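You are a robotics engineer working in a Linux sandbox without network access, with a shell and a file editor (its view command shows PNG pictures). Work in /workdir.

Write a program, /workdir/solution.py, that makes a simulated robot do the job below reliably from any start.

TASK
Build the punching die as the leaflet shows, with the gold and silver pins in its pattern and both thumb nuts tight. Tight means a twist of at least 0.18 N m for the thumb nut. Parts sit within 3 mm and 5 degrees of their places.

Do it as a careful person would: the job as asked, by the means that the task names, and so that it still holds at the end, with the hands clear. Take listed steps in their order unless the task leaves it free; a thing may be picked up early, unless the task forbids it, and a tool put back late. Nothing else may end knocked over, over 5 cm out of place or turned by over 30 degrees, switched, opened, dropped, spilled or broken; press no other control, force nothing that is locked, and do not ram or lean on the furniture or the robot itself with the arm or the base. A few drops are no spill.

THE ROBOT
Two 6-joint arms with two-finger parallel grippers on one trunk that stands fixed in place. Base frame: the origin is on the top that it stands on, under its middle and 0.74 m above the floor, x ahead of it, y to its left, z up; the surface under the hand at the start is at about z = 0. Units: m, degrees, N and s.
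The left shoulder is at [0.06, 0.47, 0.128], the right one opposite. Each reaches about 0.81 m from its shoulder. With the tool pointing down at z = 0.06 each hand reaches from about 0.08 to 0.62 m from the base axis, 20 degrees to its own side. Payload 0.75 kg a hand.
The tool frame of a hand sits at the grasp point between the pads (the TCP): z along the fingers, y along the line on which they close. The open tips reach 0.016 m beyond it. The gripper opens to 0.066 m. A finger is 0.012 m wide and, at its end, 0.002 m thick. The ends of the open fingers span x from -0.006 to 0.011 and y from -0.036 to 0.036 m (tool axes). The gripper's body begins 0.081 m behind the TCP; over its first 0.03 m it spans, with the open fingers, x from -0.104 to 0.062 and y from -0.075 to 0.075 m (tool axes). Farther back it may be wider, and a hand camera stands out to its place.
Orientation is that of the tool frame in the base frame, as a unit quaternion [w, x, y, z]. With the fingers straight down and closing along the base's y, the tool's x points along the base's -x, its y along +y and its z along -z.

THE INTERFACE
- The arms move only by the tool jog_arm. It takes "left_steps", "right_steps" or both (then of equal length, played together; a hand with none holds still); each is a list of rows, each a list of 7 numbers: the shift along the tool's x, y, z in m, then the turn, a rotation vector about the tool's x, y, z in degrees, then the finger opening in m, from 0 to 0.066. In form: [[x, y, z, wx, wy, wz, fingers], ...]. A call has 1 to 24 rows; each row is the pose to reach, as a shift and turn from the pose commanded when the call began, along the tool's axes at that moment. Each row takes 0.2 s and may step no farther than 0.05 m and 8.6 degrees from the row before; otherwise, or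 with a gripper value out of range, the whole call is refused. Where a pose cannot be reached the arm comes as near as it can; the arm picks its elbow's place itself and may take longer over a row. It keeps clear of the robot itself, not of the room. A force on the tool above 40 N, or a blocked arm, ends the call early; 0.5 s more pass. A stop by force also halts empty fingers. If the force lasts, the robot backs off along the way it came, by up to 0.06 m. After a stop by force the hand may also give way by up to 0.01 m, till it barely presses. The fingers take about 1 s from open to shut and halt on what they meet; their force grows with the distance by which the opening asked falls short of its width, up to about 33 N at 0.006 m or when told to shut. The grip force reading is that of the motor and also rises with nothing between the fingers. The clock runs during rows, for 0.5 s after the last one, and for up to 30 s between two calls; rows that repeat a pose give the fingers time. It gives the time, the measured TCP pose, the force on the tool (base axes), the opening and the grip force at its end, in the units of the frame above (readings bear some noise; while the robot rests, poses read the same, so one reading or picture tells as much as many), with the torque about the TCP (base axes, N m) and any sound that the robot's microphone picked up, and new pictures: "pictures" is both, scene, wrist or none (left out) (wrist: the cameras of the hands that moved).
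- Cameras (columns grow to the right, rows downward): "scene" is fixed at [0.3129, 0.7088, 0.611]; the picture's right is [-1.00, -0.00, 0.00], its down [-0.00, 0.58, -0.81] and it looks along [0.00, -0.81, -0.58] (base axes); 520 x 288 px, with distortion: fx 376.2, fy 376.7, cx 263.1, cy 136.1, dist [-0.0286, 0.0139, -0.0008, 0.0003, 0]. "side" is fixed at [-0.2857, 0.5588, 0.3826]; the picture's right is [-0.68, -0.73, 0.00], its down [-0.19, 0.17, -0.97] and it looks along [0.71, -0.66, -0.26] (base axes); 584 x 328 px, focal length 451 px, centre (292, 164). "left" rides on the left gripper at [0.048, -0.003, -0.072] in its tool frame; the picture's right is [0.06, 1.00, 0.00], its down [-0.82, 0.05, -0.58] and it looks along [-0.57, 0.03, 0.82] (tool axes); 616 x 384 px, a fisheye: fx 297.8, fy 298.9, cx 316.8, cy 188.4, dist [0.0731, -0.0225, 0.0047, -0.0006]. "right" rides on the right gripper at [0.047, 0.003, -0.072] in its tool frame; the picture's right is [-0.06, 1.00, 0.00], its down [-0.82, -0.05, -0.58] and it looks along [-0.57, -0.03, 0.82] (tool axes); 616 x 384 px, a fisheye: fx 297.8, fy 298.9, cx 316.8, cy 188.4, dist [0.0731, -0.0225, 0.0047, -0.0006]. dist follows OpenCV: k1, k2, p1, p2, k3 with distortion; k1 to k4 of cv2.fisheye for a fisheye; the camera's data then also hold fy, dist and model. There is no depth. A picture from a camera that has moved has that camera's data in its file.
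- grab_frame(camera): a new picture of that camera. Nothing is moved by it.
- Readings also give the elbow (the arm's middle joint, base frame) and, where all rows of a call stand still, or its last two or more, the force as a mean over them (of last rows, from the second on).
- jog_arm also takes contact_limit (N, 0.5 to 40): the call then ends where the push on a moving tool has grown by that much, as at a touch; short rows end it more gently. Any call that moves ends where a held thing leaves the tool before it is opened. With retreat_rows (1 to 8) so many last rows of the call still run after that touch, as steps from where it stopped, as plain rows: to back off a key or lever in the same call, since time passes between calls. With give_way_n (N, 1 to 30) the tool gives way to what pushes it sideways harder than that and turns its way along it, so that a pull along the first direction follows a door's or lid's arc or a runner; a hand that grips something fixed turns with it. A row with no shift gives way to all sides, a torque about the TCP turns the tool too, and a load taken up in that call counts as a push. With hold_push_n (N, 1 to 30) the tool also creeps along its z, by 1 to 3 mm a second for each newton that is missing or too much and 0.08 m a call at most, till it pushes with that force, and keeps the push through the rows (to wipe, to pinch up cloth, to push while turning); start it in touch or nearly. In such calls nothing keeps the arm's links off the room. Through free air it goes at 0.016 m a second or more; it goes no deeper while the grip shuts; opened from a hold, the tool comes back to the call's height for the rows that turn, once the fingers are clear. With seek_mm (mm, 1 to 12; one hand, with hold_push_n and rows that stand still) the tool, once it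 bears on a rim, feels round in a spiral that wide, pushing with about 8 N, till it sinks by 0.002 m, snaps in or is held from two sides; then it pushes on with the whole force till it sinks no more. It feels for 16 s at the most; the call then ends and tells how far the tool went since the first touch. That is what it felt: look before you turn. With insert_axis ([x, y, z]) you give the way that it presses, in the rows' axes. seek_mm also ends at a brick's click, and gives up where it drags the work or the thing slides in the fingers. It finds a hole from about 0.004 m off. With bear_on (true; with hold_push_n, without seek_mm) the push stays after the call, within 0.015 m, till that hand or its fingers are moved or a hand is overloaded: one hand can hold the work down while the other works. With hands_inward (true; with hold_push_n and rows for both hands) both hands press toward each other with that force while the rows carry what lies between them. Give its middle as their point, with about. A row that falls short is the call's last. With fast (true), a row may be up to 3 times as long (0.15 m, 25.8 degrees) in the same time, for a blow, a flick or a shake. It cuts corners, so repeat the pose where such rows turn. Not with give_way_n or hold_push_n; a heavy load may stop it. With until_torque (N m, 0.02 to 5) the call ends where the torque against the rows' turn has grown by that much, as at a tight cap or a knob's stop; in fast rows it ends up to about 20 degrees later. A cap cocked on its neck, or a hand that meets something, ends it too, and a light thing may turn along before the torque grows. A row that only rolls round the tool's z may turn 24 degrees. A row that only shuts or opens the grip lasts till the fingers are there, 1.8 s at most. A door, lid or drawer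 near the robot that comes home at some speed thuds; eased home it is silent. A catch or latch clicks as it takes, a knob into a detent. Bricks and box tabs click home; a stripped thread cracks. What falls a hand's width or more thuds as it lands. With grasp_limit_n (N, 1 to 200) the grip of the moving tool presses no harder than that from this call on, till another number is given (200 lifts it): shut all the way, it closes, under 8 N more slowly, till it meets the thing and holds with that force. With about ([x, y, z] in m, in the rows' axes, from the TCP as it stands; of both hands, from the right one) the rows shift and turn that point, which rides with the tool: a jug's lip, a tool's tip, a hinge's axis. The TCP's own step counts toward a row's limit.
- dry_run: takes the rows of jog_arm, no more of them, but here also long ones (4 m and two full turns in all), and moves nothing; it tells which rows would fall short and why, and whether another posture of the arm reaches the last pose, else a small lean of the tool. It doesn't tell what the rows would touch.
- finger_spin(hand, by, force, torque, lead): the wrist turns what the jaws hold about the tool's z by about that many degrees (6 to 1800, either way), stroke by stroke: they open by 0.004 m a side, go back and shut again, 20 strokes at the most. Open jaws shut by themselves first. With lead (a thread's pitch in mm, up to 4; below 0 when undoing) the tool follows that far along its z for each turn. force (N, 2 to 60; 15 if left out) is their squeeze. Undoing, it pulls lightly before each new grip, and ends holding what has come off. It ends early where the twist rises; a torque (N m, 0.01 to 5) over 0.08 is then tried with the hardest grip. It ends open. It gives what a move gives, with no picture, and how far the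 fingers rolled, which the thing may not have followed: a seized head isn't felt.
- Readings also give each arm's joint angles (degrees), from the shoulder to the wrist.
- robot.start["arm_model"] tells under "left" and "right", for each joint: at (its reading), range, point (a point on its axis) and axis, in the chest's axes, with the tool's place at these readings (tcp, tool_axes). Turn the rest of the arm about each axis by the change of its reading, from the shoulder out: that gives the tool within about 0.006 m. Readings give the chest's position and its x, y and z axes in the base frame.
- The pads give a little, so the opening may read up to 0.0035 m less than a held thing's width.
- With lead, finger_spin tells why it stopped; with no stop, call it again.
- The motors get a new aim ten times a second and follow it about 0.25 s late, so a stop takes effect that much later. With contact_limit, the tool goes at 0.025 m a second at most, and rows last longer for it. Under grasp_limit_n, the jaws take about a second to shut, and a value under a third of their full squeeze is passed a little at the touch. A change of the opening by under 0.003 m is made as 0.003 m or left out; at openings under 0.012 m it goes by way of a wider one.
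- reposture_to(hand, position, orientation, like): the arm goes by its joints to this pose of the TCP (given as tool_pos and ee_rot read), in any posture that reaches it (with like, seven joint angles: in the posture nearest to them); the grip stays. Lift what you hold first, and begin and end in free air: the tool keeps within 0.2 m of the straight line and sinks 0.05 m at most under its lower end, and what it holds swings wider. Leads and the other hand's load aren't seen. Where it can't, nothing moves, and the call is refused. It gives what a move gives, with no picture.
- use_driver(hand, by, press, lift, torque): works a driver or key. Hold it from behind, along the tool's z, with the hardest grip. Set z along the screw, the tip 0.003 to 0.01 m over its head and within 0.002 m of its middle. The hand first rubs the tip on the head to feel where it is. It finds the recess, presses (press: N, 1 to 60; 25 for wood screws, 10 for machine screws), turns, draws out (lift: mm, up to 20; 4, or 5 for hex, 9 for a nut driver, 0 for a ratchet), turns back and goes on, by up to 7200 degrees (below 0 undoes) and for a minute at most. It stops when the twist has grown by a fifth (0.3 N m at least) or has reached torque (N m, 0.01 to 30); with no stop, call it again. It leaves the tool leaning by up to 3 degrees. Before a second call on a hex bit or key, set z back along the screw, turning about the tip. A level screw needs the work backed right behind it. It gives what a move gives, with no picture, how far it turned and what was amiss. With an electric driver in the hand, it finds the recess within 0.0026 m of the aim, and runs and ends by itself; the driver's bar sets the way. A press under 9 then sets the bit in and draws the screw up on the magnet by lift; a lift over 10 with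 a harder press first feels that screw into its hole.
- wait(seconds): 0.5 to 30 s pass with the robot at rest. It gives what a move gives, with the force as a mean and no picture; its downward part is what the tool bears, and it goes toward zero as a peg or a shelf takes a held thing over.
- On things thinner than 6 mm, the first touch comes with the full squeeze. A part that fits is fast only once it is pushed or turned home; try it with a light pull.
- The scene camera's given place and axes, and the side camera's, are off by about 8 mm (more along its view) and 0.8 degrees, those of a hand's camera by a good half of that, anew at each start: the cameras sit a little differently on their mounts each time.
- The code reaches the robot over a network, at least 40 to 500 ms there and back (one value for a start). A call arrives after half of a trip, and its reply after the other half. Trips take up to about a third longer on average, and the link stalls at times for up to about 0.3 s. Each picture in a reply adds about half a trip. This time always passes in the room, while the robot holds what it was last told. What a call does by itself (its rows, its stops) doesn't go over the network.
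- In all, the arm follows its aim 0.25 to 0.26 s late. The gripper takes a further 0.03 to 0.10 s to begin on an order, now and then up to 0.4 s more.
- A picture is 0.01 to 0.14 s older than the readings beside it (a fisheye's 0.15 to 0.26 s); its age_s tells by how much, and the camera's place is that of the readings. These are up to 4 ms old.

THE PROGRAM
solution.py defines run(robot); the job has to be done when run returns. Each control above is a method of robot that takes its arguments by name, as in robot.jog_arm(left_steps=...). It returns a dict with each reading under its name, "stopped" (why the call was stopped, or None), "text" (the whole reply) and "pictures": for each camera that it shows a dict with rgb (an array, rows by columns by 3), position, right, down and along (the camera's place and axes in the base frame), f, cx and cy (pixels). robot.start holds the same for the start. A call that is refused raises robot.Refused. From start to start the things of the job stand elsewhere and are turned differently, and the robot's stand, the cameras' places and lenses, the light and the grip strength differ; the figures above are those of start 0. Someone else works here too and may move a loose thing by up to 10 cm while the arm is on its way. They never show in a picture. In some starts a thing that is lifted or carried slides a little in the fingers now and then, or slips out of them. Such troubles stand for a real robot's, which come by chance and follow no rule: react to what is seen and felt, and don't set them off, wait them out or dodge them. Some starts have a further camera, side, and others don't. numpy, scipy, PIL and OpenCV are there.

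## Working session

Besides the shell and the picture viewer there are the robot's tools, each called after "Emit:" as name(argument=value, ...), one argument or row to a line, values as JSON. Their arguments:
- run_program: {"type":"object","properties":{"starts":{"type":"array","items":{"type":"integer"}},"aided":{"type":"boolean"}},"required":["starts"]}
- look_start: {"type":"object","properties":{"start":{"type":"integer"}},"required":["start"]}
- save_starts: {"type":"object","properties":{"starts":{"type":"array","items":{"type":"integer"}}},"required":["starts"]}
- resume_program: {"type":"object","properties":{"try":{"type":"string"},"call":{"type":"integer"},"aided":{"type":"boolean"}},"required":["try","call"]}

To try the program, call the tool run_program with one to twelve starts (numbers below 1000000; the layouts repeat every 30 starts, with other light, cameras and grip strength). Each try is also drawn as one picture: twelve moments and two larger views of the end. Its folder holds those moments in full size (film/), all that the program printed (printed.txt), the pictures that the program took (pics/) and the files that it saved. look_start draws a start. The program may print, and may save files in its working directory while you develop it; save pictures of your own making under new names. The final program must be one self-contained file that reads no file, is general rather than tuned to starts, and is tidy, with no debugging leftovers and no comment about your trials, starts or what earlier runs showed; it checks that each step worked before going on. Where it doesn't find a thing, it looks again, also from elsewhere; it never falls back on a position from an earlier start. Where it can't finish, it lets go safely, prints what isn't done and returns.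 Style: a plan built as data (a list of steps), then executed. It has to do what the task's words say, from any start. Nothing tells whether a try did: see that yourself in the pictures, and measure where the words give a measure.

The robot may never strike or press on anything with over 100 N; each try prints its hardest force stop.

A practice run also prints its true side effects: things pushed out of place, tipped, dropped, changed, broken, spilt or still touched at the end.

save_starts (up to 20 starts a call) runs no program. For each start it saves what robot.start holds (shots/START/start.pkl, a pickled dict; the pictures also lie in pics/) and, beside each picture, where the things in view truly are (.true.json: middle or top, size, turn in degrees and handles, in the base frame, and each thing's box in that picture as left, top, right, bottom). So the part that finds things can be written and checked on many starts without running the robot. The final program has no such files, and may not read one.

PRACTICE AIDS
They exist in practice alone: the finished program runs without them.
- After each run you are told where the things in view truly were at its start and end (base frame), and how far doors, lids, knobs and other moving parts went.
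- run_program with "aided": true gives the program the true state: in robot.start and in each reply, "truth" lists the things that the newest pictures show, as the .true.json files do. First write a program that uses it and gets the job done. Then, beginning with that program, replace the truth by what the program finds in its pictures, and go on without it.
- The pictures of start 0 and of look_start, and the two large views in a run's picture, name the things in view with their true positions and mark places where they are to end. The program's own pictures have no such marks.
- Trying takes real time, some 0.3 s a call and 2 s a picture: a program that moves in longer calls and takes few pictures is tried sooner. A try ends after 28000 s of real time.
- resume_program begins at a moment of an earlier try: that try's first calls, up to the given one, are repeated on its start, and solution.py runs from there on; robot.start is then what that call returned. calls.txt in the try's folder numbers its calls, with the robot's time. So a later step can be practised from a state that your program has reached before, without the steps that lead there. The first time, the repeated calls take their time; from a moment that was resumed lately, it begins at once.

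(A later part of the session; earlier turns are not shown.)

Emit:
run_program(
  starts=[274,275,276,277,278,279,280,281,282,283,284,285],
  aided=false,
)

```text
start 274: the program ran to its end; ended at 1594 s after 963 calls; force stops 0; side effects: none; picture: runs/053_start274/film.png
truly, at the start (base frame, m): guide bar middle [0.342, -0.237, 0.019], turned -4.0 degrees; pin carrier middle [0.335, -0.345, 0.016], turned -4.0 degrees; pressure bar middle [0.338, -0.292, 0.016], turned -4.0 degrees; long punch pin middle [0.381, 0.054, 0.032], turned -81.0 degrees; short punch pin middle [0.375, 0.09, 0.03], turned -81.0 degrees; long punch pin middle [0.386, 0.019, 0.032], turned -81.0 degrees; short punch pin middle [0.392, -0.017, 0.03], turned -81.0 degrees; short punch pin middle [0.409, -0.123, 0.03], turned -81.0 degrees; long punch pin middle [0.397, -0.052, 0.032], turned -81.0 degrees; short punch pin middle [0.414, -0.159, 0.03], turned -81.0 degrees; long punch pin middle [0.403, -0.088, 0.032], turned -81.0 degrees; brass spacer middle [0.367, 0.226, 0.021], turned -74.0 degrees; urethane buffer middle [0.425, 0.242, 0.02], turned -74.0 degrees; brass spacer middle [0.383, 0.168, 0.021], turned -74.0 degrees; urethane buffer middle [0.441, 0.184, 0.02], turned -74.0 degrees; thumb nut middle [0.482, 0.258, 0.017], turned 106.0 degrees
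truly, at the end (base frame, m): guide bar middle [0.297, -0.025, 0.03], turned 90.0 degrees; pin carrier middle [0.296, -0.025, 0.061], turned 90.0 degrees; pressure bar middle [0.296, -0.025, 0.078], turned 90.0 degrees; long punch pin middle [0.296, 0.063, 0.049], turned -90.0 degrees; short punch pin middle [0.296, 0.038, 0.051], turned -105.0 degrees; long punch pin middle [0.296, 0.013, 0.049], turned -90.0 degrees; short punch pin middle [0.296, -0.013, 0.051], turned -120.0 degrees; short punch pin middle [0.296, -0.038, 0.051], turned -60.0 degrees; long punch pin middle [0.296, -0.063, 0.049], turned -74.0 degrees; short punch pin middle [0.297, -0.088, 0.051], turned -45.0 degrees; long punch pin middle [0.296, -0.114, 0.049], turned -74.0 degrees; brass spacer middle [0.296, 0.098, 0.02], turned -93.0 degrees; urethane buffer middle [0.296, 0.098, 0.046], turned -104.0 degrees; brass spacer middle [0.297, -0.147, 0.02], turned -120.0 degrees; urethane buffer middle [0.297, -0.147, 0.047], turned -135.0 degrees; thumb nut middle [0.296, 0.097, 0.089], turned -130.0 degrees
The punching die is built and both thumb nuts are tight.

start 275: the program ran to its end; ended at 1590 s after 961 calls; force stops 0; side effects: none; picture: runs/053_start275/film.png
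truly, at the start (base frame, m): guide bar middle [0.296, -0.259, 0.019], turned -22.0 degrees; pin carrier middle [0.256, -0.36, 0.016], turned -22.0 degrees; pressure bar middle [0.275, -0.31, 0.016], turned -22.0 degrees; long punch pin middle [0.421, 0.059, 0.032], turned -73.0 degrees; short punch pin middle [0.411, 0.093, 0.03], turned -73.0 degrees; long punch pin middle [0.432, 0.024, 0.032], turned -73.0 degrees; short punch pin middle [0.442, -0.01, 0.03], turned -73.0 degrees; short punch pin middle [0.473, -0.113, 0.03], turned -73.0 degrees; long punch pin middle [0.452, -0.045, 0.032], turned -73.0 degrees; short punch pin middle [0.484, -0.148, 0.03], turned -73.0 degrees; long punch pin middle [0.463, -0.079, 0.032], turned -73.0 degrees; brass spacer middle [0.392, 0.264, 0.021], turned -110.0 degrees; urethane buffer middle [0.449, 0.243, 0.02], turned -110.0 degrees; brass spacer middle [0.372, 0.208, 0.021], turned -110.0 degrees; urethane buffer middle [0.428, 0.187, 0.02], turned -110.0 degrees; thumb nut middle [0.505, 0.223, 0.017], turned 70.0 degrees
truly, at the end (base frame, m): guide bar middle [0.297, -0.026, 0.03], turned 90.0 degrees; pin carrier middle [0.296, -0.026, 0.061], turned 90.0 degrees; pressure bar middle [0.297, -0.026, 0.078], turned 90.0 degrees; long punch pin middle [0.297, 0.063, 0.049], turned -90.0 degrees; short punch pin middle [0.297, 0.038, 0.051], turned -90.0 degrees; long punch pin middle [0.296, 0.012, 0.049], turned -90.0 degrees; short punch pin middle [0.297, -0.013, 0.051], turned -120.0 degrees; short punch pin middle [0.296, -0.038, 0.051], turned -45.0 degrees; long punch pin middle [0.296, -0.064, 0.049], turned -60.0 degrees; short punch pin middle [0.296, -0.089, 0.051], turned -45.0 degrees; long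 punch pin middle [0.296, -0.115, 0.049], turned -61.0 degrees; brass spacer middle [0.297, 0.097, 0.02], turned -134.0 degrees; urethane buffer middle [0.297, 0.097, 0.047], turned -151.0 degrees; brass spacer middle [0.296, -0.147, 0.02], turned -163.0 degrees; urethane buffer middle [0.296, -0.147, 0.047], turned -164.0 degrees; thumb nut middle [0.297, 0.097, 0.089], turned -146.0 degrees
The punching die is built and both thumb nuts are tight.

start 276: the program ran to its end; ended at 1580 s after 997 calls; force stops 0; side effects: none; picture: runs/053_start276/film.png
truly, at the start (base frame, m): guide bar middle [0.325, -0.217, 0.019], turned 7.0 degrees; pin carrier middle [0.337, -0.324, 0.016], turned 7.0 degrees; pressure bar middle [0.331, -0.271, 0.016], turned 7.0 degrees; long punch pin middle [0.418, 0.07, 0.032], turned -92.0 degrees; short punch pin middle [0.419, 0.106, 0.03], turned -92.0 degrees; long punch pin middle [0.417, 0.034, 0.032], turned -92.0 degrees; short punch pin middle [0.416, -0.002, 0.03], turned -92.0 degrees; short punch pin middle [0.413, -0.11, 0.03], turned -92.0 degrees; long punch pin middle [0.415, -0.038, 0.032], turned -92.0 degrees; short punch pin middle [0.412, -0.146, 0.03], turned -92.0 degrees; long punch pin middle [0.414, -0.074, 0.032], turned -92.0 degrees; brass spacer middle [0.374, 0.293, 0.021], turned -119.0 degrees; urethane buffer middle [0.427, 0.264, 0.02], turned -119.0 degrees; brass spacer middle [0.345, 0.24, 0.021], turned -119.0 degrees; urethane buffer middle [0.398, 0.211, 0.02], turned -119.0 degrees; thumb nut middle [0.479, 0.235, 0.017], turned 61.0 degrees
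truly, at the end (base frame, m): guide bar middle [0.297, -0.025, 0.03], turned 90.0 degrees; pin carrier middle [0.297, -0.025, 0.061], turned 90.0 degrees; pressure bar middle [0.296, -0.024, 0.078], turned 90.0 degrees; long punch pin middle [0.297, 0.064, 0.049], turned -105.0 degrees; short punch pin middle [0.297, 0.039, 0.051], turned -122.0 degrees; long punch pin middle [0.297, 0.013, 0.049], turned -134.0 degrees; short punch pin middle [0.297, -0.012, 0.051], turned -121.0 degrees; short punch pin middle [0.298, -0.037, 0.051], turned -75.0 degrees; long punch pin middle [0.298, -0.063, 0.049], turned -91.0 degrees; short punch pin middle [0.298, -0.088, 0.051], turned -62.0 degrees; long punch pin middle [0.298, -0.113, 0.049], turned -75.0 degrees; brass spacer middle [0.298, 0.097, 0.02], turned -150.0 degrees; urethane buffer middle [0.296, 0.097, 0.046], turned -150.0 degrees; brass spacer middle [0.297, -0.147, 0.02], turned -162.0 degrees; urethane buffer middle [0.297, -0.147, 0.047], turned -162.0 degrees; thumb nut middle [0.297, 0.097, 0.089], turned -177.0 degrees
The punching die is built and both thumb nuts are tight.

start 277: the program ran to its end; ended at 1945 s after 1028 calls; force stops 0; side effects: none; picture: runs/053_start277/film.png
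truly, at the start (base frame, m): guide bar middle [0.357, -0.27, 0.019], turned -19.0 degrees; pin carrier middle [0.322, -0.373, 0.016], turned -19.0 degrees; pressure bar middle [0.339, -0.322, 0.016], turned -19.0 degrees; long punch pin middle [0.44, 0.039, 0.032], turned -90.0 degrees; short punch pin middle [0.44, 0.075, 0.03], turned -90.0 degrees; long punch pin middle [0.441, 0.003, 0.032], turned -90.0 degrees; short punch pin middle [0.441, -0.033, 0.03], turned -90.0 degrees; short punch pin middle [0.442, -0.141, 0.03], turned -90.0 degrees; long punch pin middle [0.441, -0.069, 0.032], turned -90.0 degrees; short punch pin middle [0.442, -0.177, 0.03], turned -90.0 degrees; long punch pin middle [0.441, -0.105, 0.032], turned -90.0 degrees; brass spacer middle [0.403, 0.21, 0.021], turned -92.0 degrees; urethane buffer middle [0.463, 0.207, 0.02], turned -92.0 degrees; brass spacer middle [0.4, 0.15, 0.021], turned -92.0 degrees; urethane buffer middle [0.46, 0.147, 0.02], turned -92.0 degrees; thumb nut middle [0.523, 0.205, 0.017], turned 88.0 degrees
truly, at the end (base frame, m): guide bar middle [0.297, -0.025, 0.03], turned 90.0 degrees; pin carrier middle [0.297, -0.025, 0.061], turned 90.0 degrees; pressure bar middle [0.296, -0.025, 0.078], turned 90.0 degrees; long punch pin middle [0.297, 0.063, 0.049], turned -104.0 degrees; short punch pin middle [0.297, 0.038, 0.051], turned -116.0 degrees; long punch pin middle [0.298, 0.013, 0.049], turned -81.0 degrees; short punch pin middle [0.298, -0.013, 0.051], turned -112.0 degrees; short punch pin middle [0.298, -0.038, 0.051], turned -75.0 degrees; long punch pin middle [0.298, -0.064, 0.049], turned -75.0 degrees; short punch pin middle [0.298, -0.089, 0.051], turned -60.0 degrees; long punch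 pin middle [0.298, -0.114, 0.049], turned -75.0 degrees; brass spacer middle [0.297, 0.097, 0.02], turned -120.0 degrees; urethane buffer middle [0.297, 0.097, 0.046], turned -121.0 degrees; brass spacer middle [0.297, -0.148, 0.02], turned -120.0 degrees; urethane buffer middle [0.297, -0.148, 0.047], turned -152.0 degrees; thumb nut middle [0.297, 0.097, 0.089], turned -173.0 degrees
The punching die is built and both thumb nuts are tight.

start 278: the program ran to its end; ended at 1494 s after 958 calls; force stops 0; side effects: none; picture: runs/053_start278/film.png
truly, at the start (base frame, m): guide bar middle [0.409, -0.243, 0.019], turned 10.0 degrees; pin carrier middle [0.429, -0.349, 0.016], turned 10.0 degrees; pressure bar middle [0.419, -0.297, 0.016], turned 10.0 degrees; long punch pin middle [0.424, 0.057, 0.032], turned -85.0 degrees; short punch pin middle [0.421, 0.093, 0.03], turned -85.0 degrees; long punch pin middle [0.427, 0.021, 0.032], turned -85.0 degrees; short punch pin middle [0.43, -0.015, 0.03], turned -85.0 degrees; short punch pin middle [0.438, -0.123, 0.03], turned -85.0 degrees; long punch pin middle [0.433, -0.051, 0.032], turned -85.0 degrees; short punch pin middle [0.441, -0.159, 0.03], turned -85.0 degrees; long punch pin middle [0.435, -0.087, 0.032], turned -85.0 degrees; brass spacer middle [0.394, 0.252, 0.021], turned -94.0 degrees; urethane buffer middle [0.454, 0.248, 0.02], turned -94.0 degrees; brass spacer middle [0.39, 0.192, 0.021], turned -94.0 degrees; urethane buffer middle [0.45, 0.188, 0.02], turned -94.0 degrees; thumb nut middle [0.514, 0.244, 0.017], turned 86.0 degrees
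truly, at the end (base frame, m): guide bar middle [0.297, -0.025, 0.03], turned 90.0 degrees; pin carrier middle [0.297, -0.026, 0.061], turned 90.0 degrees; pressure bar middle [0.297, -0.025, 0.078], turned 90.0 degrees; long punch pin middle [0.297, 0.063, 0.049], turned -90.0 degrees; short punch pin middle [0.297, 0.038, 0.051], turned -105.0 degrees; long punch pin middle [0.297, 0.012, 0.049], turned -89.0 degrees; short punch pin middle [0.297, -0.013, 0.051], turned -106.0 degrees; short punch pin middle [0.297, -0.038, 0.051], turned -60.0 degrees; long punch pin middle [0.297, -0.063, 0.049], turned -75.0 degrees; short punch pin middle [0.297, -0.089, 0.051], turned -30.0 degrees; long punch pin middle [0.297, -0.114, 0.049], turned -75.0 degrees; brass spacer middle [0.297, 0.097, 0.02], turned -123.0 degrees; urethane buffer middle [0.297, 0.097, 0.047], turned -121.0 degrees; brass spacer middle [0.297, -0.147, 0.02], turned -130.0 degrees; urethane buffer middle [0.297, -0.148, 0.047], turned -151.0 degrees; thumb nut middle [0.297, 0.097, 0.089], turned -121.0 degrees
The punching die is built and both thumb nuts are tight.

start 279: the program ran to its end; ended at 1656 s after 990 calls; force stops 0; side effects: none; picture: runs/053_start279/film.png
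truly, at the start (base frame, m): guide bar middle [0.279, -0.278, 0.019], turned 13.0 degrees; pin carrier middle [0.303, -0.383, 0.016], turned 13.0 degrees; pressure bar middle [0.291, -0.332, 0.016], turned 13.0 degrees; long punch pin middle [0.376, 0.061, 0.032], turned -87.0 degrees; short punch pin middle [0.374, 0.097, 0.03], turned -87.0 degrees; long punch pin middle [0.378, 0.025, 0.032], turned -87.0 degrees; short punch pin middle [0.379, -0.011, 0.03], turned -87.0 degrees; short punch pin middle [0.385, -0.118, 0.03], turned -87.0 degrees; long punch pin middle [0.381, -0.046, 0.032], turned -87.0 degrees; short punch pin middle [0.387, -0.154, 0.03], turned -87.0 degrees; long punch pin middle [0.383, -0.082, 0.032], turned -87.0 degrees; brass spacer middle [0.22, 0.259, 0.021], turned -90.0 degrees; urethane buffer middle [0.28, 0.258, 0.02], turned -90.0 degrees; brass spacer middle [0.22, 0.199, 0.021], turned -90.0 degrees; urethane buffer middle [0.28, 0.198, 0.02], turned -90.0 degrees; thumb nut middle [0.34, 0.258, 0.017], turned 90.0 degrees
truly, at the end (base frame, m): guide bar middle [0.297, -0.025, 0.03], turned 90.0 degrees; pin carrier middle [0.297, -0.025, 0.061], turned 90.0 degrees; pressure bar middle [0.296, -0.025, 0.078], turned 90.0 degrees; long punch pin middle [0.296, 0.063, 0.049], turned -92.0 degrees; short punch pin middle [0.297, 0.038, 0.051], turned -90.0 degrees; long punch pin middle [0.297, 0.012, 0.049], turned -90.0 degrees; short punch pin middle [0.298, -0.013, 0.051], turned -105.0 degrees; short punch pin middle [0.297, -0.038, 0.051], turned -75.0 degrees; long punch pin middle [0.297, -0.063, 0.049], turned -75.0 degrees; short punch pin middle [0.297, -0.089, 0.051], turned -60.0 degrees; long punch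 pin middle [0.297, -0.115, 0.049], turned -74.0 degrees; brass spacer middle [0.297, 0.097, 0.02], turned -93.0 degrees; urethane buffer middle [0.297, 0.097, 0.046], turned -105.0 degrees; brass spacer middle [0.297, -0.147, 0.02], turned -106.0 degrees; urethane buffer middle [0.297, -0.147, 0.047], turned -121.0 degrees; thumb nut middle [0.297, 0.097, 0.089], turned -128.0 degrees
The punching die is built and both thumb nuts are tight.

start 280: the program ran to its end; ended at 1607 s after 969 calls; force stops 0; side effects: none; picture: runs/053_start280/film.png
truly, at the start (base frame, m): guide bar middle [0.269, -0.259, 0.019], turned -6.0 degrees; pin carrier middle [0.257, -0.366, 0.016], turned -6.0 degrees; pressure bar middle [0.263, -0.314, 0.016], turned -6.0 degrees; long punch pin middle [0.453, 0.07, 0.032], turned -105.0 degrees; short punch pin middle [0.462, 0.105, 0.03], turned -105.0 degrees; long punch pin middle [0.444, 0.035, 0.032], turned -105.0 degrees; short punch pin middle [0.435, 0.0, 0.03], turned -105.0 degrees; short punch pin middle [0.407, -0.104, 0.03], turned -105.0 degrees; long punch pin middle [0.426, -0.034, 0.032], turned -105.0 degrees; short punch pin middle [0.398, -0.139, 0.03], turned -105.0 degrees; long punch pin middle [0.416, -0.069, 0.032], turned -105.0 degrees; brass spacer middle [0.281, 0.241, 0.021], turned -90.0 degrees; urethane buffer middle [0.341, 0.241, 0.02], turned -90.0 degrees; brass spacer middle [0.281, 0.181, 0.021], turned -90.0 degrees; urethane buffer middle [0.341, 0.181, 0.02], turned -90.0 degrees; thumb nut middle [0.401, 0.241, 0.017], turned 90.0 degrees
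truly, at the end (base frame, m): guide bar middle [0.297, -0.025, 0.03], turned 90.0 degrees; pin carrier middle [0.297, -0.025, 0.061], turned 90.0 degrees; pressure bar middle [0.296, -0.025, 0.078], turned 90.0 degrees; long punch pin middle [0.298, 0.063, 0.049], turned -120.0 degrees; short punch pin middle [0.298, 0.038, 0.051], turned -120.0 degrees; long punch pin middle [0.298, 0.013, 0.049], turned -105.0 degrees; short punch pin middle [0.297, -0.013, 0.051], turned -120.0 degrees; long punch pin middle [0.298, -0.063, 0.049], turned -105.0 degrees; long punch pin middle [0.297, -0.114, 0.049], turned -89.0 degrees; brass spacer middle [0.297, 0.097, 0.02], turned -105.0 degrees; urethane buffer middle [0.297, 0.098, 0.046], turned -104.0 degrees; brass spacer middle [0.298, -0.147, 0.02], turned -121.0 degrees; urethane buffer middle [0.297, -0.147, 0.047], turned -134.0 degrees; thumb nut middle [0.297, 0.097, 0.089], turned -150.0 degrees; thumb nut middle [0.297, -0.147, 0.09], turned 31.0 degrees; binding disc middle [0.276, 0.401, 0.026], turned -90.0 degrees
The punching die is built and both thumb nuts are tight.

start 281: the program ran to its end; ended at 1509 s after 979 calls; force stops 0; side effects: none; picture: runs/053_start281/film.png
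truly, at the start (base frame, m): guide bar middle [0.416, -0.266, 0.019], turned -1.0 degrees; pin carrier middle [0.415, -0.374, 0.016], turned -1.0 degrees; pressure bar middle [0.415, -0.321, 0.016], turned -1.0 degrees; long punch pin middle [0.41, 0.084, 0.032], turned -89.0 degrees; short punch pin middle [0.409, 0.12, 0.03], turned -89.0 degrees; long punch pin middle [0.41, 0.048, 0.032], turned -89.0 degrees; short punch pin middle [0.411, 0.012, 0.03], turned -89.0 degrees; short punch pin middle [0.412, -0.096, 0.03], turned -89.0 degrees; long punch pin middle [0.411, -0.024, 0.032], turned -89.0 degrees; short punch pin middle [0.413, -0.132, 0.03], turned -89.0 degrees; long punch pin middle [0.412, -0.06, 0.032], turned -89.0 degrees; brass spacer middle [0.178, 0.27, 0.021], turned -111.0 degrees; urethane buffer middle [0.233, 0.248, 0.02], turned -111.0 degrees; brass spacer middle [0.156, 0.214, 0.021], turned -111.0 degrees; urethane buffer middle [0.211, 0.192, 0.02], turned -111.0 degrees; thumb nut middle [0.289, 0.226, 0.017], turned 69.0 degrees
truly, at the end (base frame, m): guide bar middle [0.297, -0.025, 0.03], turned 90.0 degrees; pin carrier middle [0.296, -0.025, 0.061], turned 90.0 degrees; pressure bar middle [0.296, -0.025, 0.078], turned 90.0 degrees; long punch pin middle [0.296, 0.064, 0.049], turned -104.0 degrees; short punch pin middle [0.296, 0.038, 0.051], turned -105.0 degrees; long punch pin middle [0.296, 0.014, 0.049], turned -104.0 degrees; short punch pin middle [0.297, -0.012, 0.051], turned -120.0 degrees; short punch pin middle [0.297, -0.037, 0.051], turned -75.0 degrees; long punch pin middle [0.297, -0.063, 0.049], turned -75.0 degrees; short punch pin middle [0.297, -0.088, 0.051], turned -74.0 degrees; long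 punch pin middle [0.297, -0.114, 0.049], turned -75.0 degrees; brass spacer middle [0.296, 0.097, 0.02], turned -120.0 degrees; urethane buffer middle [0.295, 0.098, 0.046], turned -120.0 degrees; brass spacer middle [0.297, -0.147, 0.02], turned -134.0 degrees; urethane buffer middle [0.297, -0.147, 0.047], turned -151.0 degrees; thumb nut middle [0.296, 0.097, 0.089], turned -143.0 degrees
The punching die is built and both thumb nuts are tight.

start 282: the program ran to its end; ended at 1675 s after 939 calls; force stops 0; side effects: none; picture: runs/053_start282/film.png
truly, at the start (base frame, m): guide bar middle [0.325, -0.287, 0.019], turned 3.0 degrees; pin carrier middle [0.331, -0.395, 0.016], turned 3.0 degrees; pressure bar middle [0.328, -0.342, 0.016], turned 3.0 degrees; long punch pin middle [0.419, 0.053, 0.032], turned -84.0 degrees; short punch pin middle [0.416, 0.089, 0.03], turned -84.0 degrees; long punch pin middle [0.423, 0.018, 0.032], turned -84.0 degrees; short punch pin middle [0.427, -0.018, 0.03], turned -84.0 degrees; short punch pin middle [0.439, -0.125, 0.03], turned -84.0 degrees; long punch pin middle [0.431, -0.054, 0.032], turned -84.0 degrees; short punch pin middle [0.442, -0.161, 0.03], turned -84.0 degrees; long punch pin middle [0.435, -0.09, 0.032], turned -84.0 degrees; brass spacer middle [0.258, 0.232, 0.021], turned -71.0 degrees; urethane buffer middle [0.315, 0.252, 0.02], turned -71.0 degrees; brass spacer middle [0.278, 0.176, 0.021], turned -71.0 degrees; urethane buffer middle [0.335, 0.195, 0.02], turned -71.0 degrees; thumb nut middle [0.372, 0.271, 0.017], turned 109.0 degrees
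truly, at the end (base frame, m): guide bar middle [0.297, -0.026, 0.03], turned 90.0 degrees; pin carrier middle [0.297, -0.026, 0.061], turned 90.0 degrees; pressure bar middle [0.296, -0.025, 0.078], turned 90.0 degrees; long punch pin middle [0.297, 0.063, 0.049], turned -93.0 degrees; short punch pin middle [0.297, 0.038, 0.051], turned -90.0 degrees; long punch pin middle [0.297, 0.012, 0.049], turned -91.0 degrees; short punch pin middle [0.296, -0.013, 0.051], turned -105.0 degrees; short punch pin middle [0.296, -0.039, 0.051], turned -60.0 degrees; long punch pin middle [0.297, -0.064, 0.049], turned -77.0 degrees; short punch pin middle [0.297, -0.089, 0.051], turned -48.0 degrees; long punch pin middle [0.297, -0.115, 0.049], turned -61.0 degrees; brass spacer middle [0.297, 0.097, 0.02], turned -75.0 degrees; urethane buffer middle [0.297, 0.097, 0.046], turned -91.0 degrees; brass spacer middle [0.296, -0.147, 0.02], turned -119.0 degrees; urethane buffer middle [0.296, -0.148, 0.047], turned -135.0 degrees; thumb nut middle [0.297, 0.097, 0.089], turned -120.0 degrees
The punching die is built and both thumb nuts are tight.

start 283: the program ran to its end; ended at 1818 s after 958 calls; force stops 0; side effects: none; picture: runs/053_start283/film.png
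truly, at the start (base frame, m): guide bar middle [0.37, -0.265, 0.019], turned -6.0 degrees; pin carrier middle [0.358, -0.373, 0.016], turned -6.0 degrees; pressure bar middle [0.364, -0.32, 0.016], turned -6.0 degrees; long punch pin middle [0.475, 0.042, 0.032], turned -112.0 degrees; short punch pin middle [0.489, 0.075, 0.03], turned -112.0 degrees; long punch pin middle [0.462, 0.008, 0.032], turned -112.0 degrees; short punch pin middle [0.449, -0.025, 0.03], turned -112.0 degrees; short punch pin middle [0.409, -0.126, 0.03], turned -112.0 degrees; long punch pin middle [0.435, -0.059, 0.032], turned -112.0 degrees; short punch pin middle [0.395, -0.159, 0.03], turned -112.0 degrees; long punch pin middle [0.422, -0.092, 0.032], turned -112.0 degrees; brass spacer middle [0.343, 0.247, 0.021], turned -100.0 degrees; urethane buffer middle [0.402, 0.236, 0.02], turned -100.0 degrees; brass spacer middle [0.333, 0.188, 0.021], turned -100.0 degrees; urethane buffer middle [0.392, 0.177, 0.02], turned -100.0 degrees; thumb nut middle [0.461, 0.226, 0.017], turned 80.0 degrees
truly, at the end (base frame, m): guide bar middle [0.297, -0.025, 0.03], turned 90.0 degrees; pin carrier middle [0.297, -0.025, 0.061], turned 90.0 degrees; pressure bar middle [0.296, -0.026, 0.078], turned 90.0 degrees; urethane buffer middle [0.296, 0.097, 0.046], turned -120.0 degrees; urethane buffer middle [0.297, -0.147, 0.047], turned -152.0 degrees; thumb nut middle [0.297, 0.097, 0.089], turned -141.0 degrees; thumb nut middle [0.297, -0.147, 0.089], turned 35.0 degrees; binding disc middle [0.276, 0.401, 0.026], turned -90.0 degrees; binding disc middle [0.276, 0.363, 0.026], turned -90.0 degrees; binding disc middle [0.276, 0.439, 0.026], turned -90.0 degrees; binding disc middle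 [0.276, 0.477, 0.026], turned -90.0 degrees; binding disc middle [0.338, 0.401, 0.026], turned -90.0 degrees; binding disc middle [0.338, 0.363, 0.026], turned -90.0 degrees; binding disc middle [0.338, 0.439, 0.026], turned -90.0 degrees; binding disc middle [0.338, 0.477, 0.026], turned -90.0 degrees; disc rack middle [0.337, 0.42, 0.01], turned -90.0 degrees
The punching die is built and both thumb nuts are tight.

start 284: the program ran to its end; ended at 1524 s after 959 calls; force stops 0; side effects: none; picture: runs/053_start284/film.png
truly, at the start (base frame, m): guide bar middle [0.365, -0.26, 0.019], turned -4.0 degrees; pin carrier middle [0.357, -0.368, 0.016], turned -4.0 degrees; pressure bar middle [0.361, -0.315, 0.016], turned -4.0 degrees; long punch pin middle [0.402, 0.08, 0.032], turned -75.0 degrees; short punch pin middle [0.393, 0.115, 0.03], turned -75.0 degrees; long punch pin middle [0.411, 0.045, 0.032], turned -75.0 degrees; short punch pin middle [0.42, 0.011, 0.03], turned -75.0 degrees; short punch pin middle [0.447, -0.094, 0.03], turned -75.0 degrees; long punch pin middle [0.429, -0.024, 0.032], turned -75.0 degrees; short punch pin middle [0.456, -0.129, 0.03], turned -75.0 degrees; long punch pin middle [0.438, -0.059, 0.032], turned -75.0 degrees; brass spacer middle [0.283, 0.246, 0.021], turned -67.0 degrees; urethane buffer middle [0.338, 0.269, 0.02], turned -67.0 degrees; brass spacer middle [0.306, 0.191, 0.021], turned -67.0 degrees; urethane buffer middle [0.361, 0.214, 0.02], turned -67.0 degrees; thumb nut middle [0.393, 0.293, 0.017], turned 113.0 degrees
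truly, at the end (base frame, m): guide bar middle [0.297, -0.025, 0.03], turned 90.0 degrees; pin carrier middle [0.297, -0.025, 0.061], turned 90.0 degrees; pressure bar middle [0.297, -0.025, 0.078], turned 90.0 degrees; long punch pin middle [0.297, 0.064, 0.049], turned -91.0 degrees; short punch pin middle [0.297, 0.038, 0.051], turned -96.0 degrees; long punch pin middle [0.297, 0.013, 0.049], turned -92.0 degrees; short punch pin middle [0.297, -0.012, 0.051], turned -105.0 degrees; short punch pin middle [0.297, -0.038, 0.051], turned -60.0 degrees; long punch pin middle [0.297, -0.063, 0.049], turned -75.0 degrees; short punch pin middle [0.297, -0.089, 0.051], turned -59.0 degrees; long punch pin middle [0.297, -0.114, 0.049], turned -59.0 degrees; brass spacer middle [0.298, 0.097, 0.02], turned -75.0 degrees; urethane buffer middle [0.297, 0.097, 0.046], turned -92.0 degrees; urethane buffer middle [0.297, -0.147, 0.047], turned -121.0 degrees; thumb nut middle [0.297, 0.097, 0.089], turned -157.0 degrees; thumb nut middle [0.297, -0.147, 0.09], turned 95.0 degrees
The punching die is built and both thumb nuts are tight.

start 285: the program ran to its end; ended at 1654 s after 1055 calls; force stops 0; side effects: none; picture: runs/053_start285/film.png
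truly, at the start (base frame, m): guide bar middle [0.314, -0.273, 0.019], turned 19.0 degrees; pin carrier middle [0.349, -0.375, 0.016], turned 19.0 degrees; pressure bar middle [0.332, -0.325, 0.016], turned 19.0 degrees; long punch pin middle [0.443, 0.053, 0.032], turned -86.0 degrees; short punch pin middle [0.441, 0.089, 0.03], turned -86.0 degrees; long punch pin middle [0.446, 0.017, 0.032], turned -86.0 degrees; short punch pin middle [0.449, -0.019, 0.03], turned -86.0 degrees; short punch pin middle [0.456, -0.126, 0.03], turned -86.0 degrees; long punch pin middle [0.451, -0.055, 0.032], turned -86.0 degrees; short punch pin middle [0.459, -0.162, 0.03], turned -86.0 degrees; long punch pin middle [0.454, -0.091, 0.032], turned -86.0 degrees; brass spacer middle [0.305, 0.291, 0.021], turned -96.0 degrees; urethane buffer middle [0.364, 0.284, 0.02], turned -96.0 degrees; brass spacer middle [0.298, 0.231, 0.021], turned -96.0 degrees; urethane buffer middle [0.358, 0.225, 0.02], turned -96.0 degrees; thumb nut middle [0.424, 0.278, 0.017], turned 84.0 degrees
truly, at the end (base frame, m): guide bar middle [0.297, -0.025, 0.03], turned 90.0 degrees; pin carrier middle [0.297, -0.025, 0.061], turned 90.0 degrees; pressure bar middle [0.296, -0.026, 0.078], turned 90.0 degrees; long punch pin middle [0.298, 0.064, 0.049], turned -92.0 degrees; short punch pin middle [0.298, 0.038, 0.051], turned -105.0 degrees; long punch pin middle [0.298, 0.013, 0.049], turned -89.0 degrees; short punch pin middle [0.297, -0.013, 0.051], turned -105.0 degrees; short punch pin middle [0.298, -0.038, 0.051], turned -61.0 degrees; long punch pin middle [0.297, -0.063, 0.049], turned -79.0 degrees; short punch pin middle [0.297, -0.088, 0.051], turned -46.0 degrees; long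 punch pin middle [0.297, -0.114, 0.049], turned -60.0 degrees; urethane buffer middle [0.297, 0.097, 0.046], turned -142.0 degrees; brass spacer middle [0.296, -0.148, 0.02], turned -148.0 degrees; urethane buffer middle [0.296, -0.148, 0.047], turned 151.0 degrees; thumb nut middle [0.297, 0.097, 0.089], turned -146.0 degrees; thumb nut middle [0.296, -0.147, 0.09], turned 42.0 degrees
The punching die is built and both thumb nuts are tight.
```

```bash
cd /workdir && cmp solution.py final_v48.py && echo same; for d in runs/053_start*; do echo $d $(grep reposture $d/calls.txt | awk '{printf "%s@%s ", $1, $2}'); done; echo ref; for d in runs/048_start*; do echo $d $(grep -c reposture $d/calls.txt) slips $(grep -c "TROUBLE.*left the tool" $d/log.txt) troubles $(grep -c TROUBLE $d/log.txt); done; python3 - <<'E'
import cv2,glob,numpy as np
ims=[]
for d in sorted(glob.glob('runs/053_start*')):
    f=sorted(glob.glob(d+'/film/*.png'))[-1];im=cv2.imread(f);h,w=im.shape[:2]
    c=im[int(h*.1):int(h*.75),int(w*.3):int(w*.75)];c=cv2.resize(c,(480,390),interpolation=cv2.INTER_CUBIC)
    ims.append(cv2.putText(c,d[-3:],(5,24),0,.8,(0,255,255),2))
print(h,w)
cv2.imwrite('/tmp/m1.png',np.vstack([np.hstack(ims[i:i+4]) for i in range(0,12,4)]))
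E
```

```text
same
runs/053_start274 1@0.8 3@5.6 10@17.1
runs/053_start275 1@0.8 3@5.4 10@16.0
runs/053_start276 1@0.8 3@5.7 10@16.2
runs/053_start277 1@0.9 3@6.2 10@19.7
runs/053_start278 1@0.8 3@5.8 10@15.6
runs/053_start279 1@0.8 3@5.6 10@17.0
runs/053_start280 1@0.8 3@6.0 10@16.9
runs/053_start281 1@0.8 3@5.8 10@15.0 276@493.9
runs/053_start282 1@1.4 3@6.1 10@17.6
runs/053_start283 1@1.0 3@6.5 10@19.4 569@1136.2
runs/053_start284 1@0.8 3@6.1 10@17.1
runs/053_start285 1@1.0 3@5.8 10@16.4
ref
runs/048_start250 4 slips 1 troubles 2
runs/048_start251 3 slips 0 troubles 0
runs/048_start252 3 slips 0 troubles 0
runs/048_start253 3 slips 0 troubles 0
runs/048_start254 4 slips 1 troubles 1
runs/048_start255 3 slips 0 troubles 0
runs/048_start256 3 slips 0 troubles 0
runs/048_start257 3 slips 0 troubles 0
runs/048_start258 4 slips 1 troubles 2
runs/048_start259 3 slips 0 troubles 0
runs/048_start260 3 slips 0 troubles 0
runs/048_start261 3 slips 0 troubles 1
400 640
```

View /tmp/m1.png

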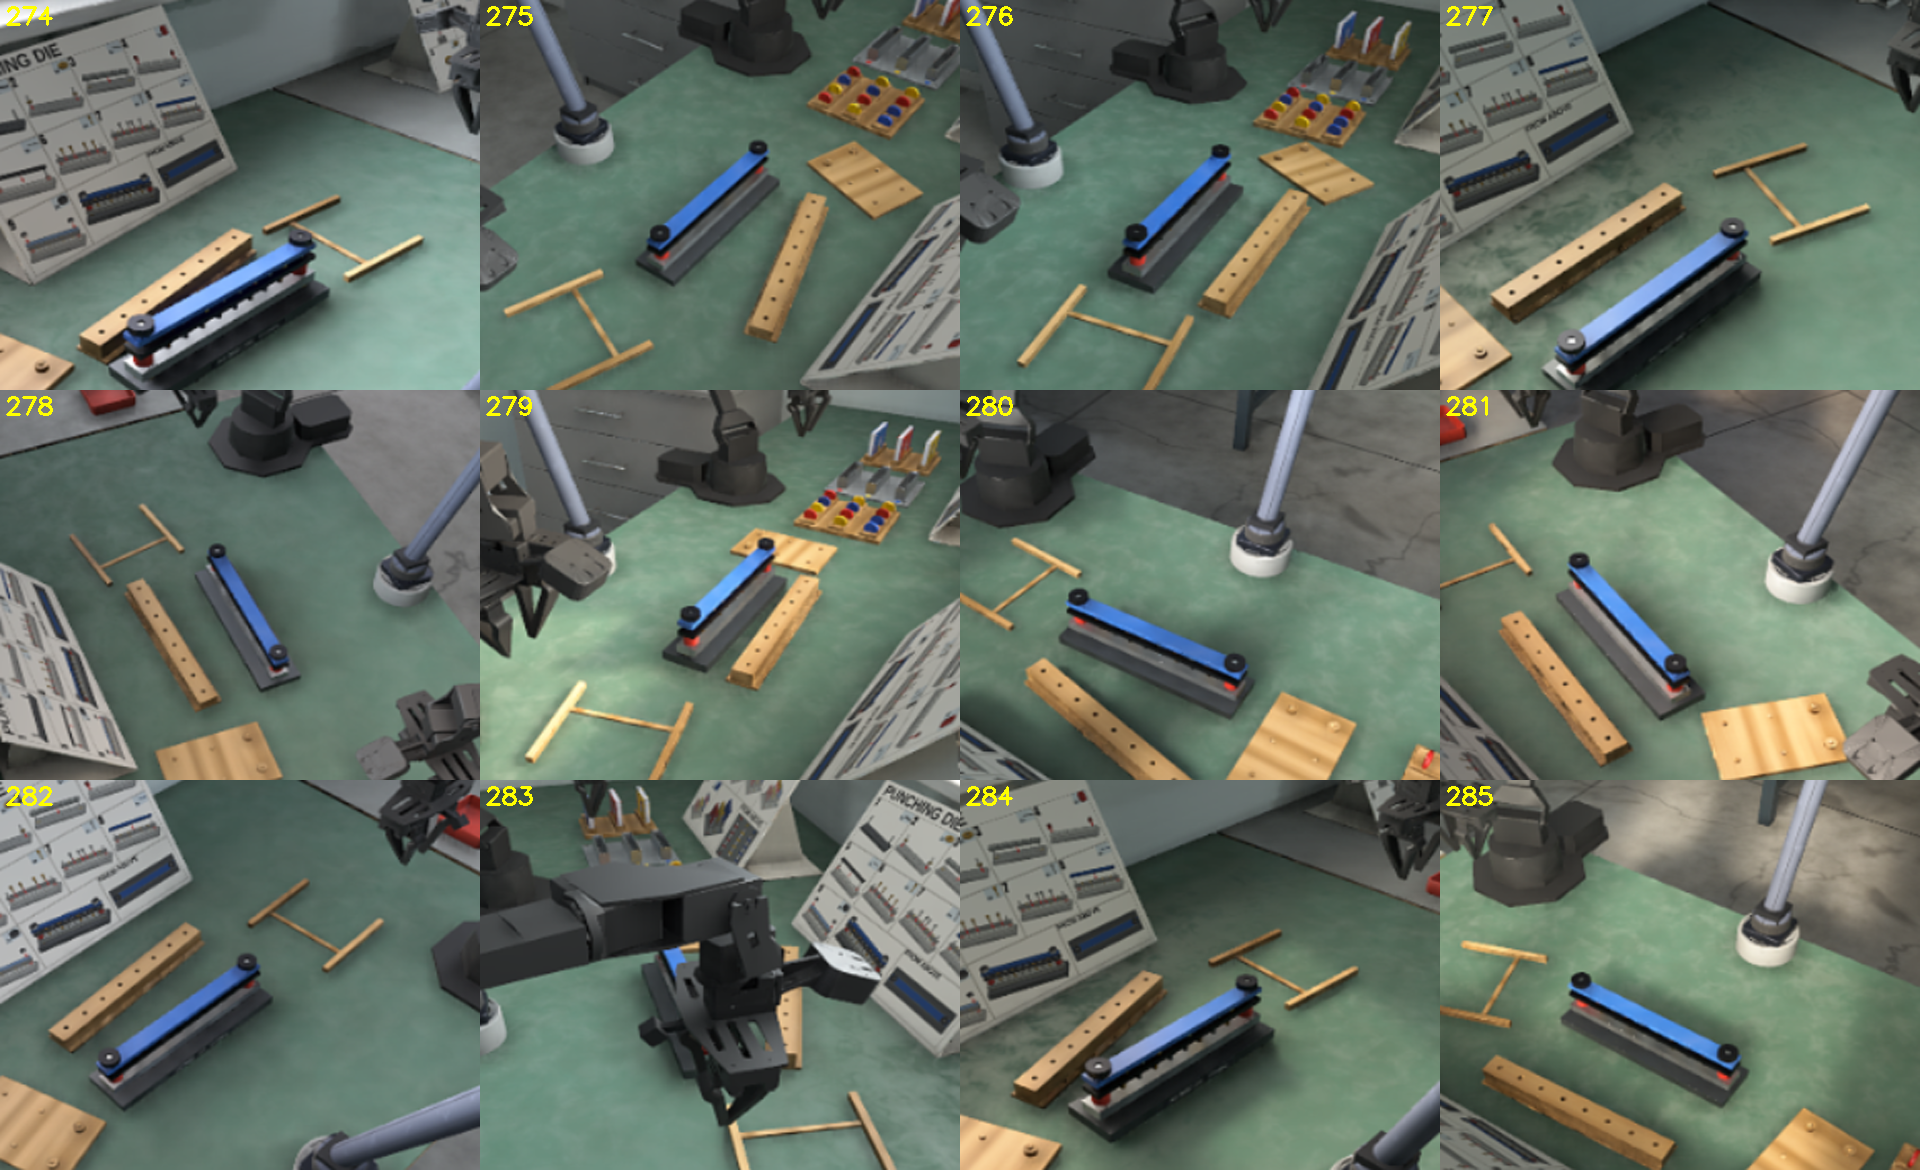

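View /workdir/runs/053_start283/film.png

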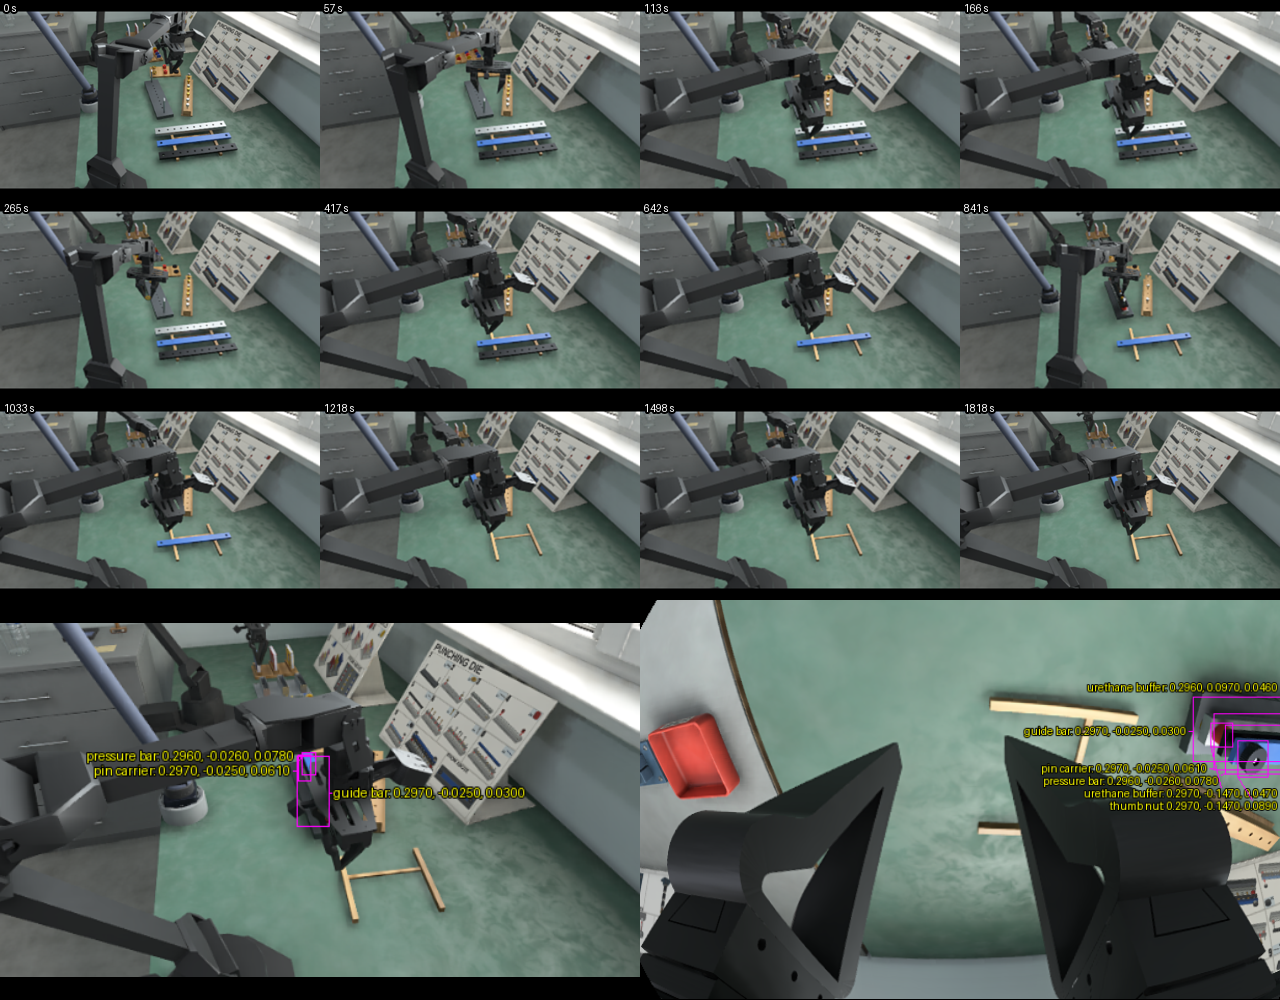

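```bash
cd /workdir && python3 - <<'E'
import cv2,glob,numpy as np,os
def pics(s): return sorted([f for f in glob.glob(f'runs/053_start{s}/pics/*.png') if not os.path.basename(f).startswith('000')],key=lambda f:int(os.path.basename(f).split('_')[0]))
def n(f): return int(os.path.basename(f).split('_')[0])
for s in (281,283): print(s,len(pics(s)),[n(f) for f in pics(s)][-3:])
ims=[]
for s,lo,hi in ((281,305,350),(283,660,735)):
    fs=[f for f in pics(s) if lo<=n(f)<=hi];print([os.path.basename(f) for f in fs])
    ims+=[cv2.putText(cv2.imread(f),f'{s} {os.path.basename(f)}',(5,24),0,.8,(0,255,255),2) for f in fs]
while len(ims)%5: ims.append(np.zeros((384,616,3),np.uint8))
if ims:
    im=np.vstack([np.hstack(ims[i:i+5]) for i in range(0,len(ims),5)]);cv2.imwrite('/tmp/m1.png',cv2.resize(im,None,fx=.6,fy=.6,interpolation=cv2.INTER_AREA))
E
```

```text
281 213 [1017, 1020, 1031]
283 209 [998, 1001, 1013]
['305_right.png', '309_right.png', '320_right.png', '322_right.png', '324_right.png', '328_right.png', '332_right.png', '335_right.png', '338_right.png', '339_left.png']
['661_left.png', '664_left.png', '668_left.png', '677_right.png', '679_right.png', '687_right.png', '690_right.png', '692_right.png', '694_right.png', '709_right.png', '712_right.png', '715_right.png', '717_right.png', '722_right.png', '725_right.png']
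```

View /tmp/m1.png

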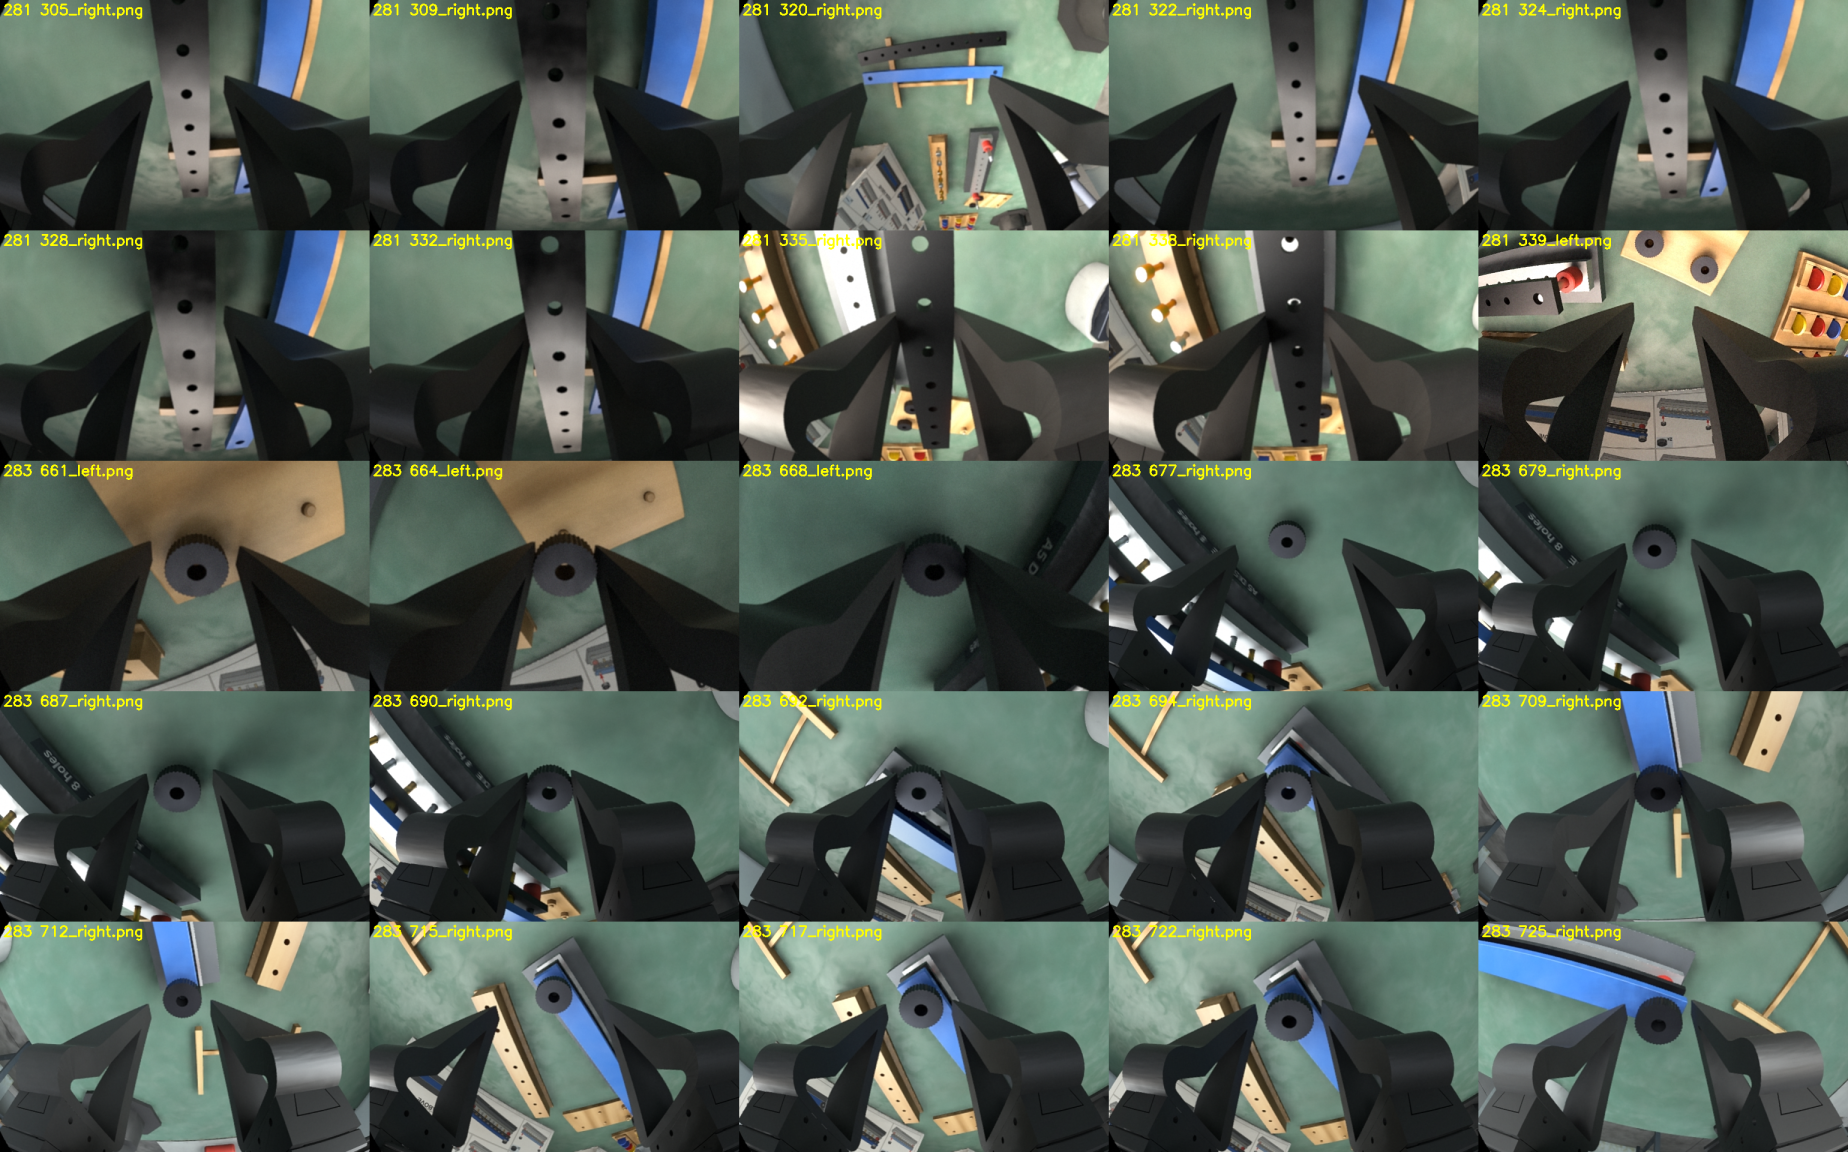

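```bash
cd /workdir && python3 - <<'E'
import cv2,glob,numpy as np,os
def pics(s): return sorted([f for f in glob.glob(f'runs/053_start{s}/pics/*.png') if not os.path.basename(f).startswith('000')],key=lambda f:int(os.path.basename(f).split('_')[0]))
def n(f): return int(os.path.basename(f).split('_')[0])
fs=[f for f in pics(283) if 545<=n(f)<=655][:24]
ims=[cv2.putText(cv2.imread(f),os.path.basename(f),(5,24),0,.8,(0,255,255),2) for f in fs]
while len(ims)%4: ims.append(np.zeros((384,616,3),np.uint8))
im=np.vstack([np.hstack(ims[i:i+4]) for i in range(0,len(ims),4)]);cv2.imwrite('/tmp/m1.png',cv2.resize(im,None,fx=.72,fy=.72,interpolation=cv2.INTER_AREA))
for s in range(274,286): print(s,len(pics(s)),end=' | ')
E
```

```text
274 207 | 275 209 | 276 209 | 277 206 | 278 207 | 279 215 | 280 208 | 281 213 | 282 208 | 283 209 | 284 209 | 285 212 | 
```

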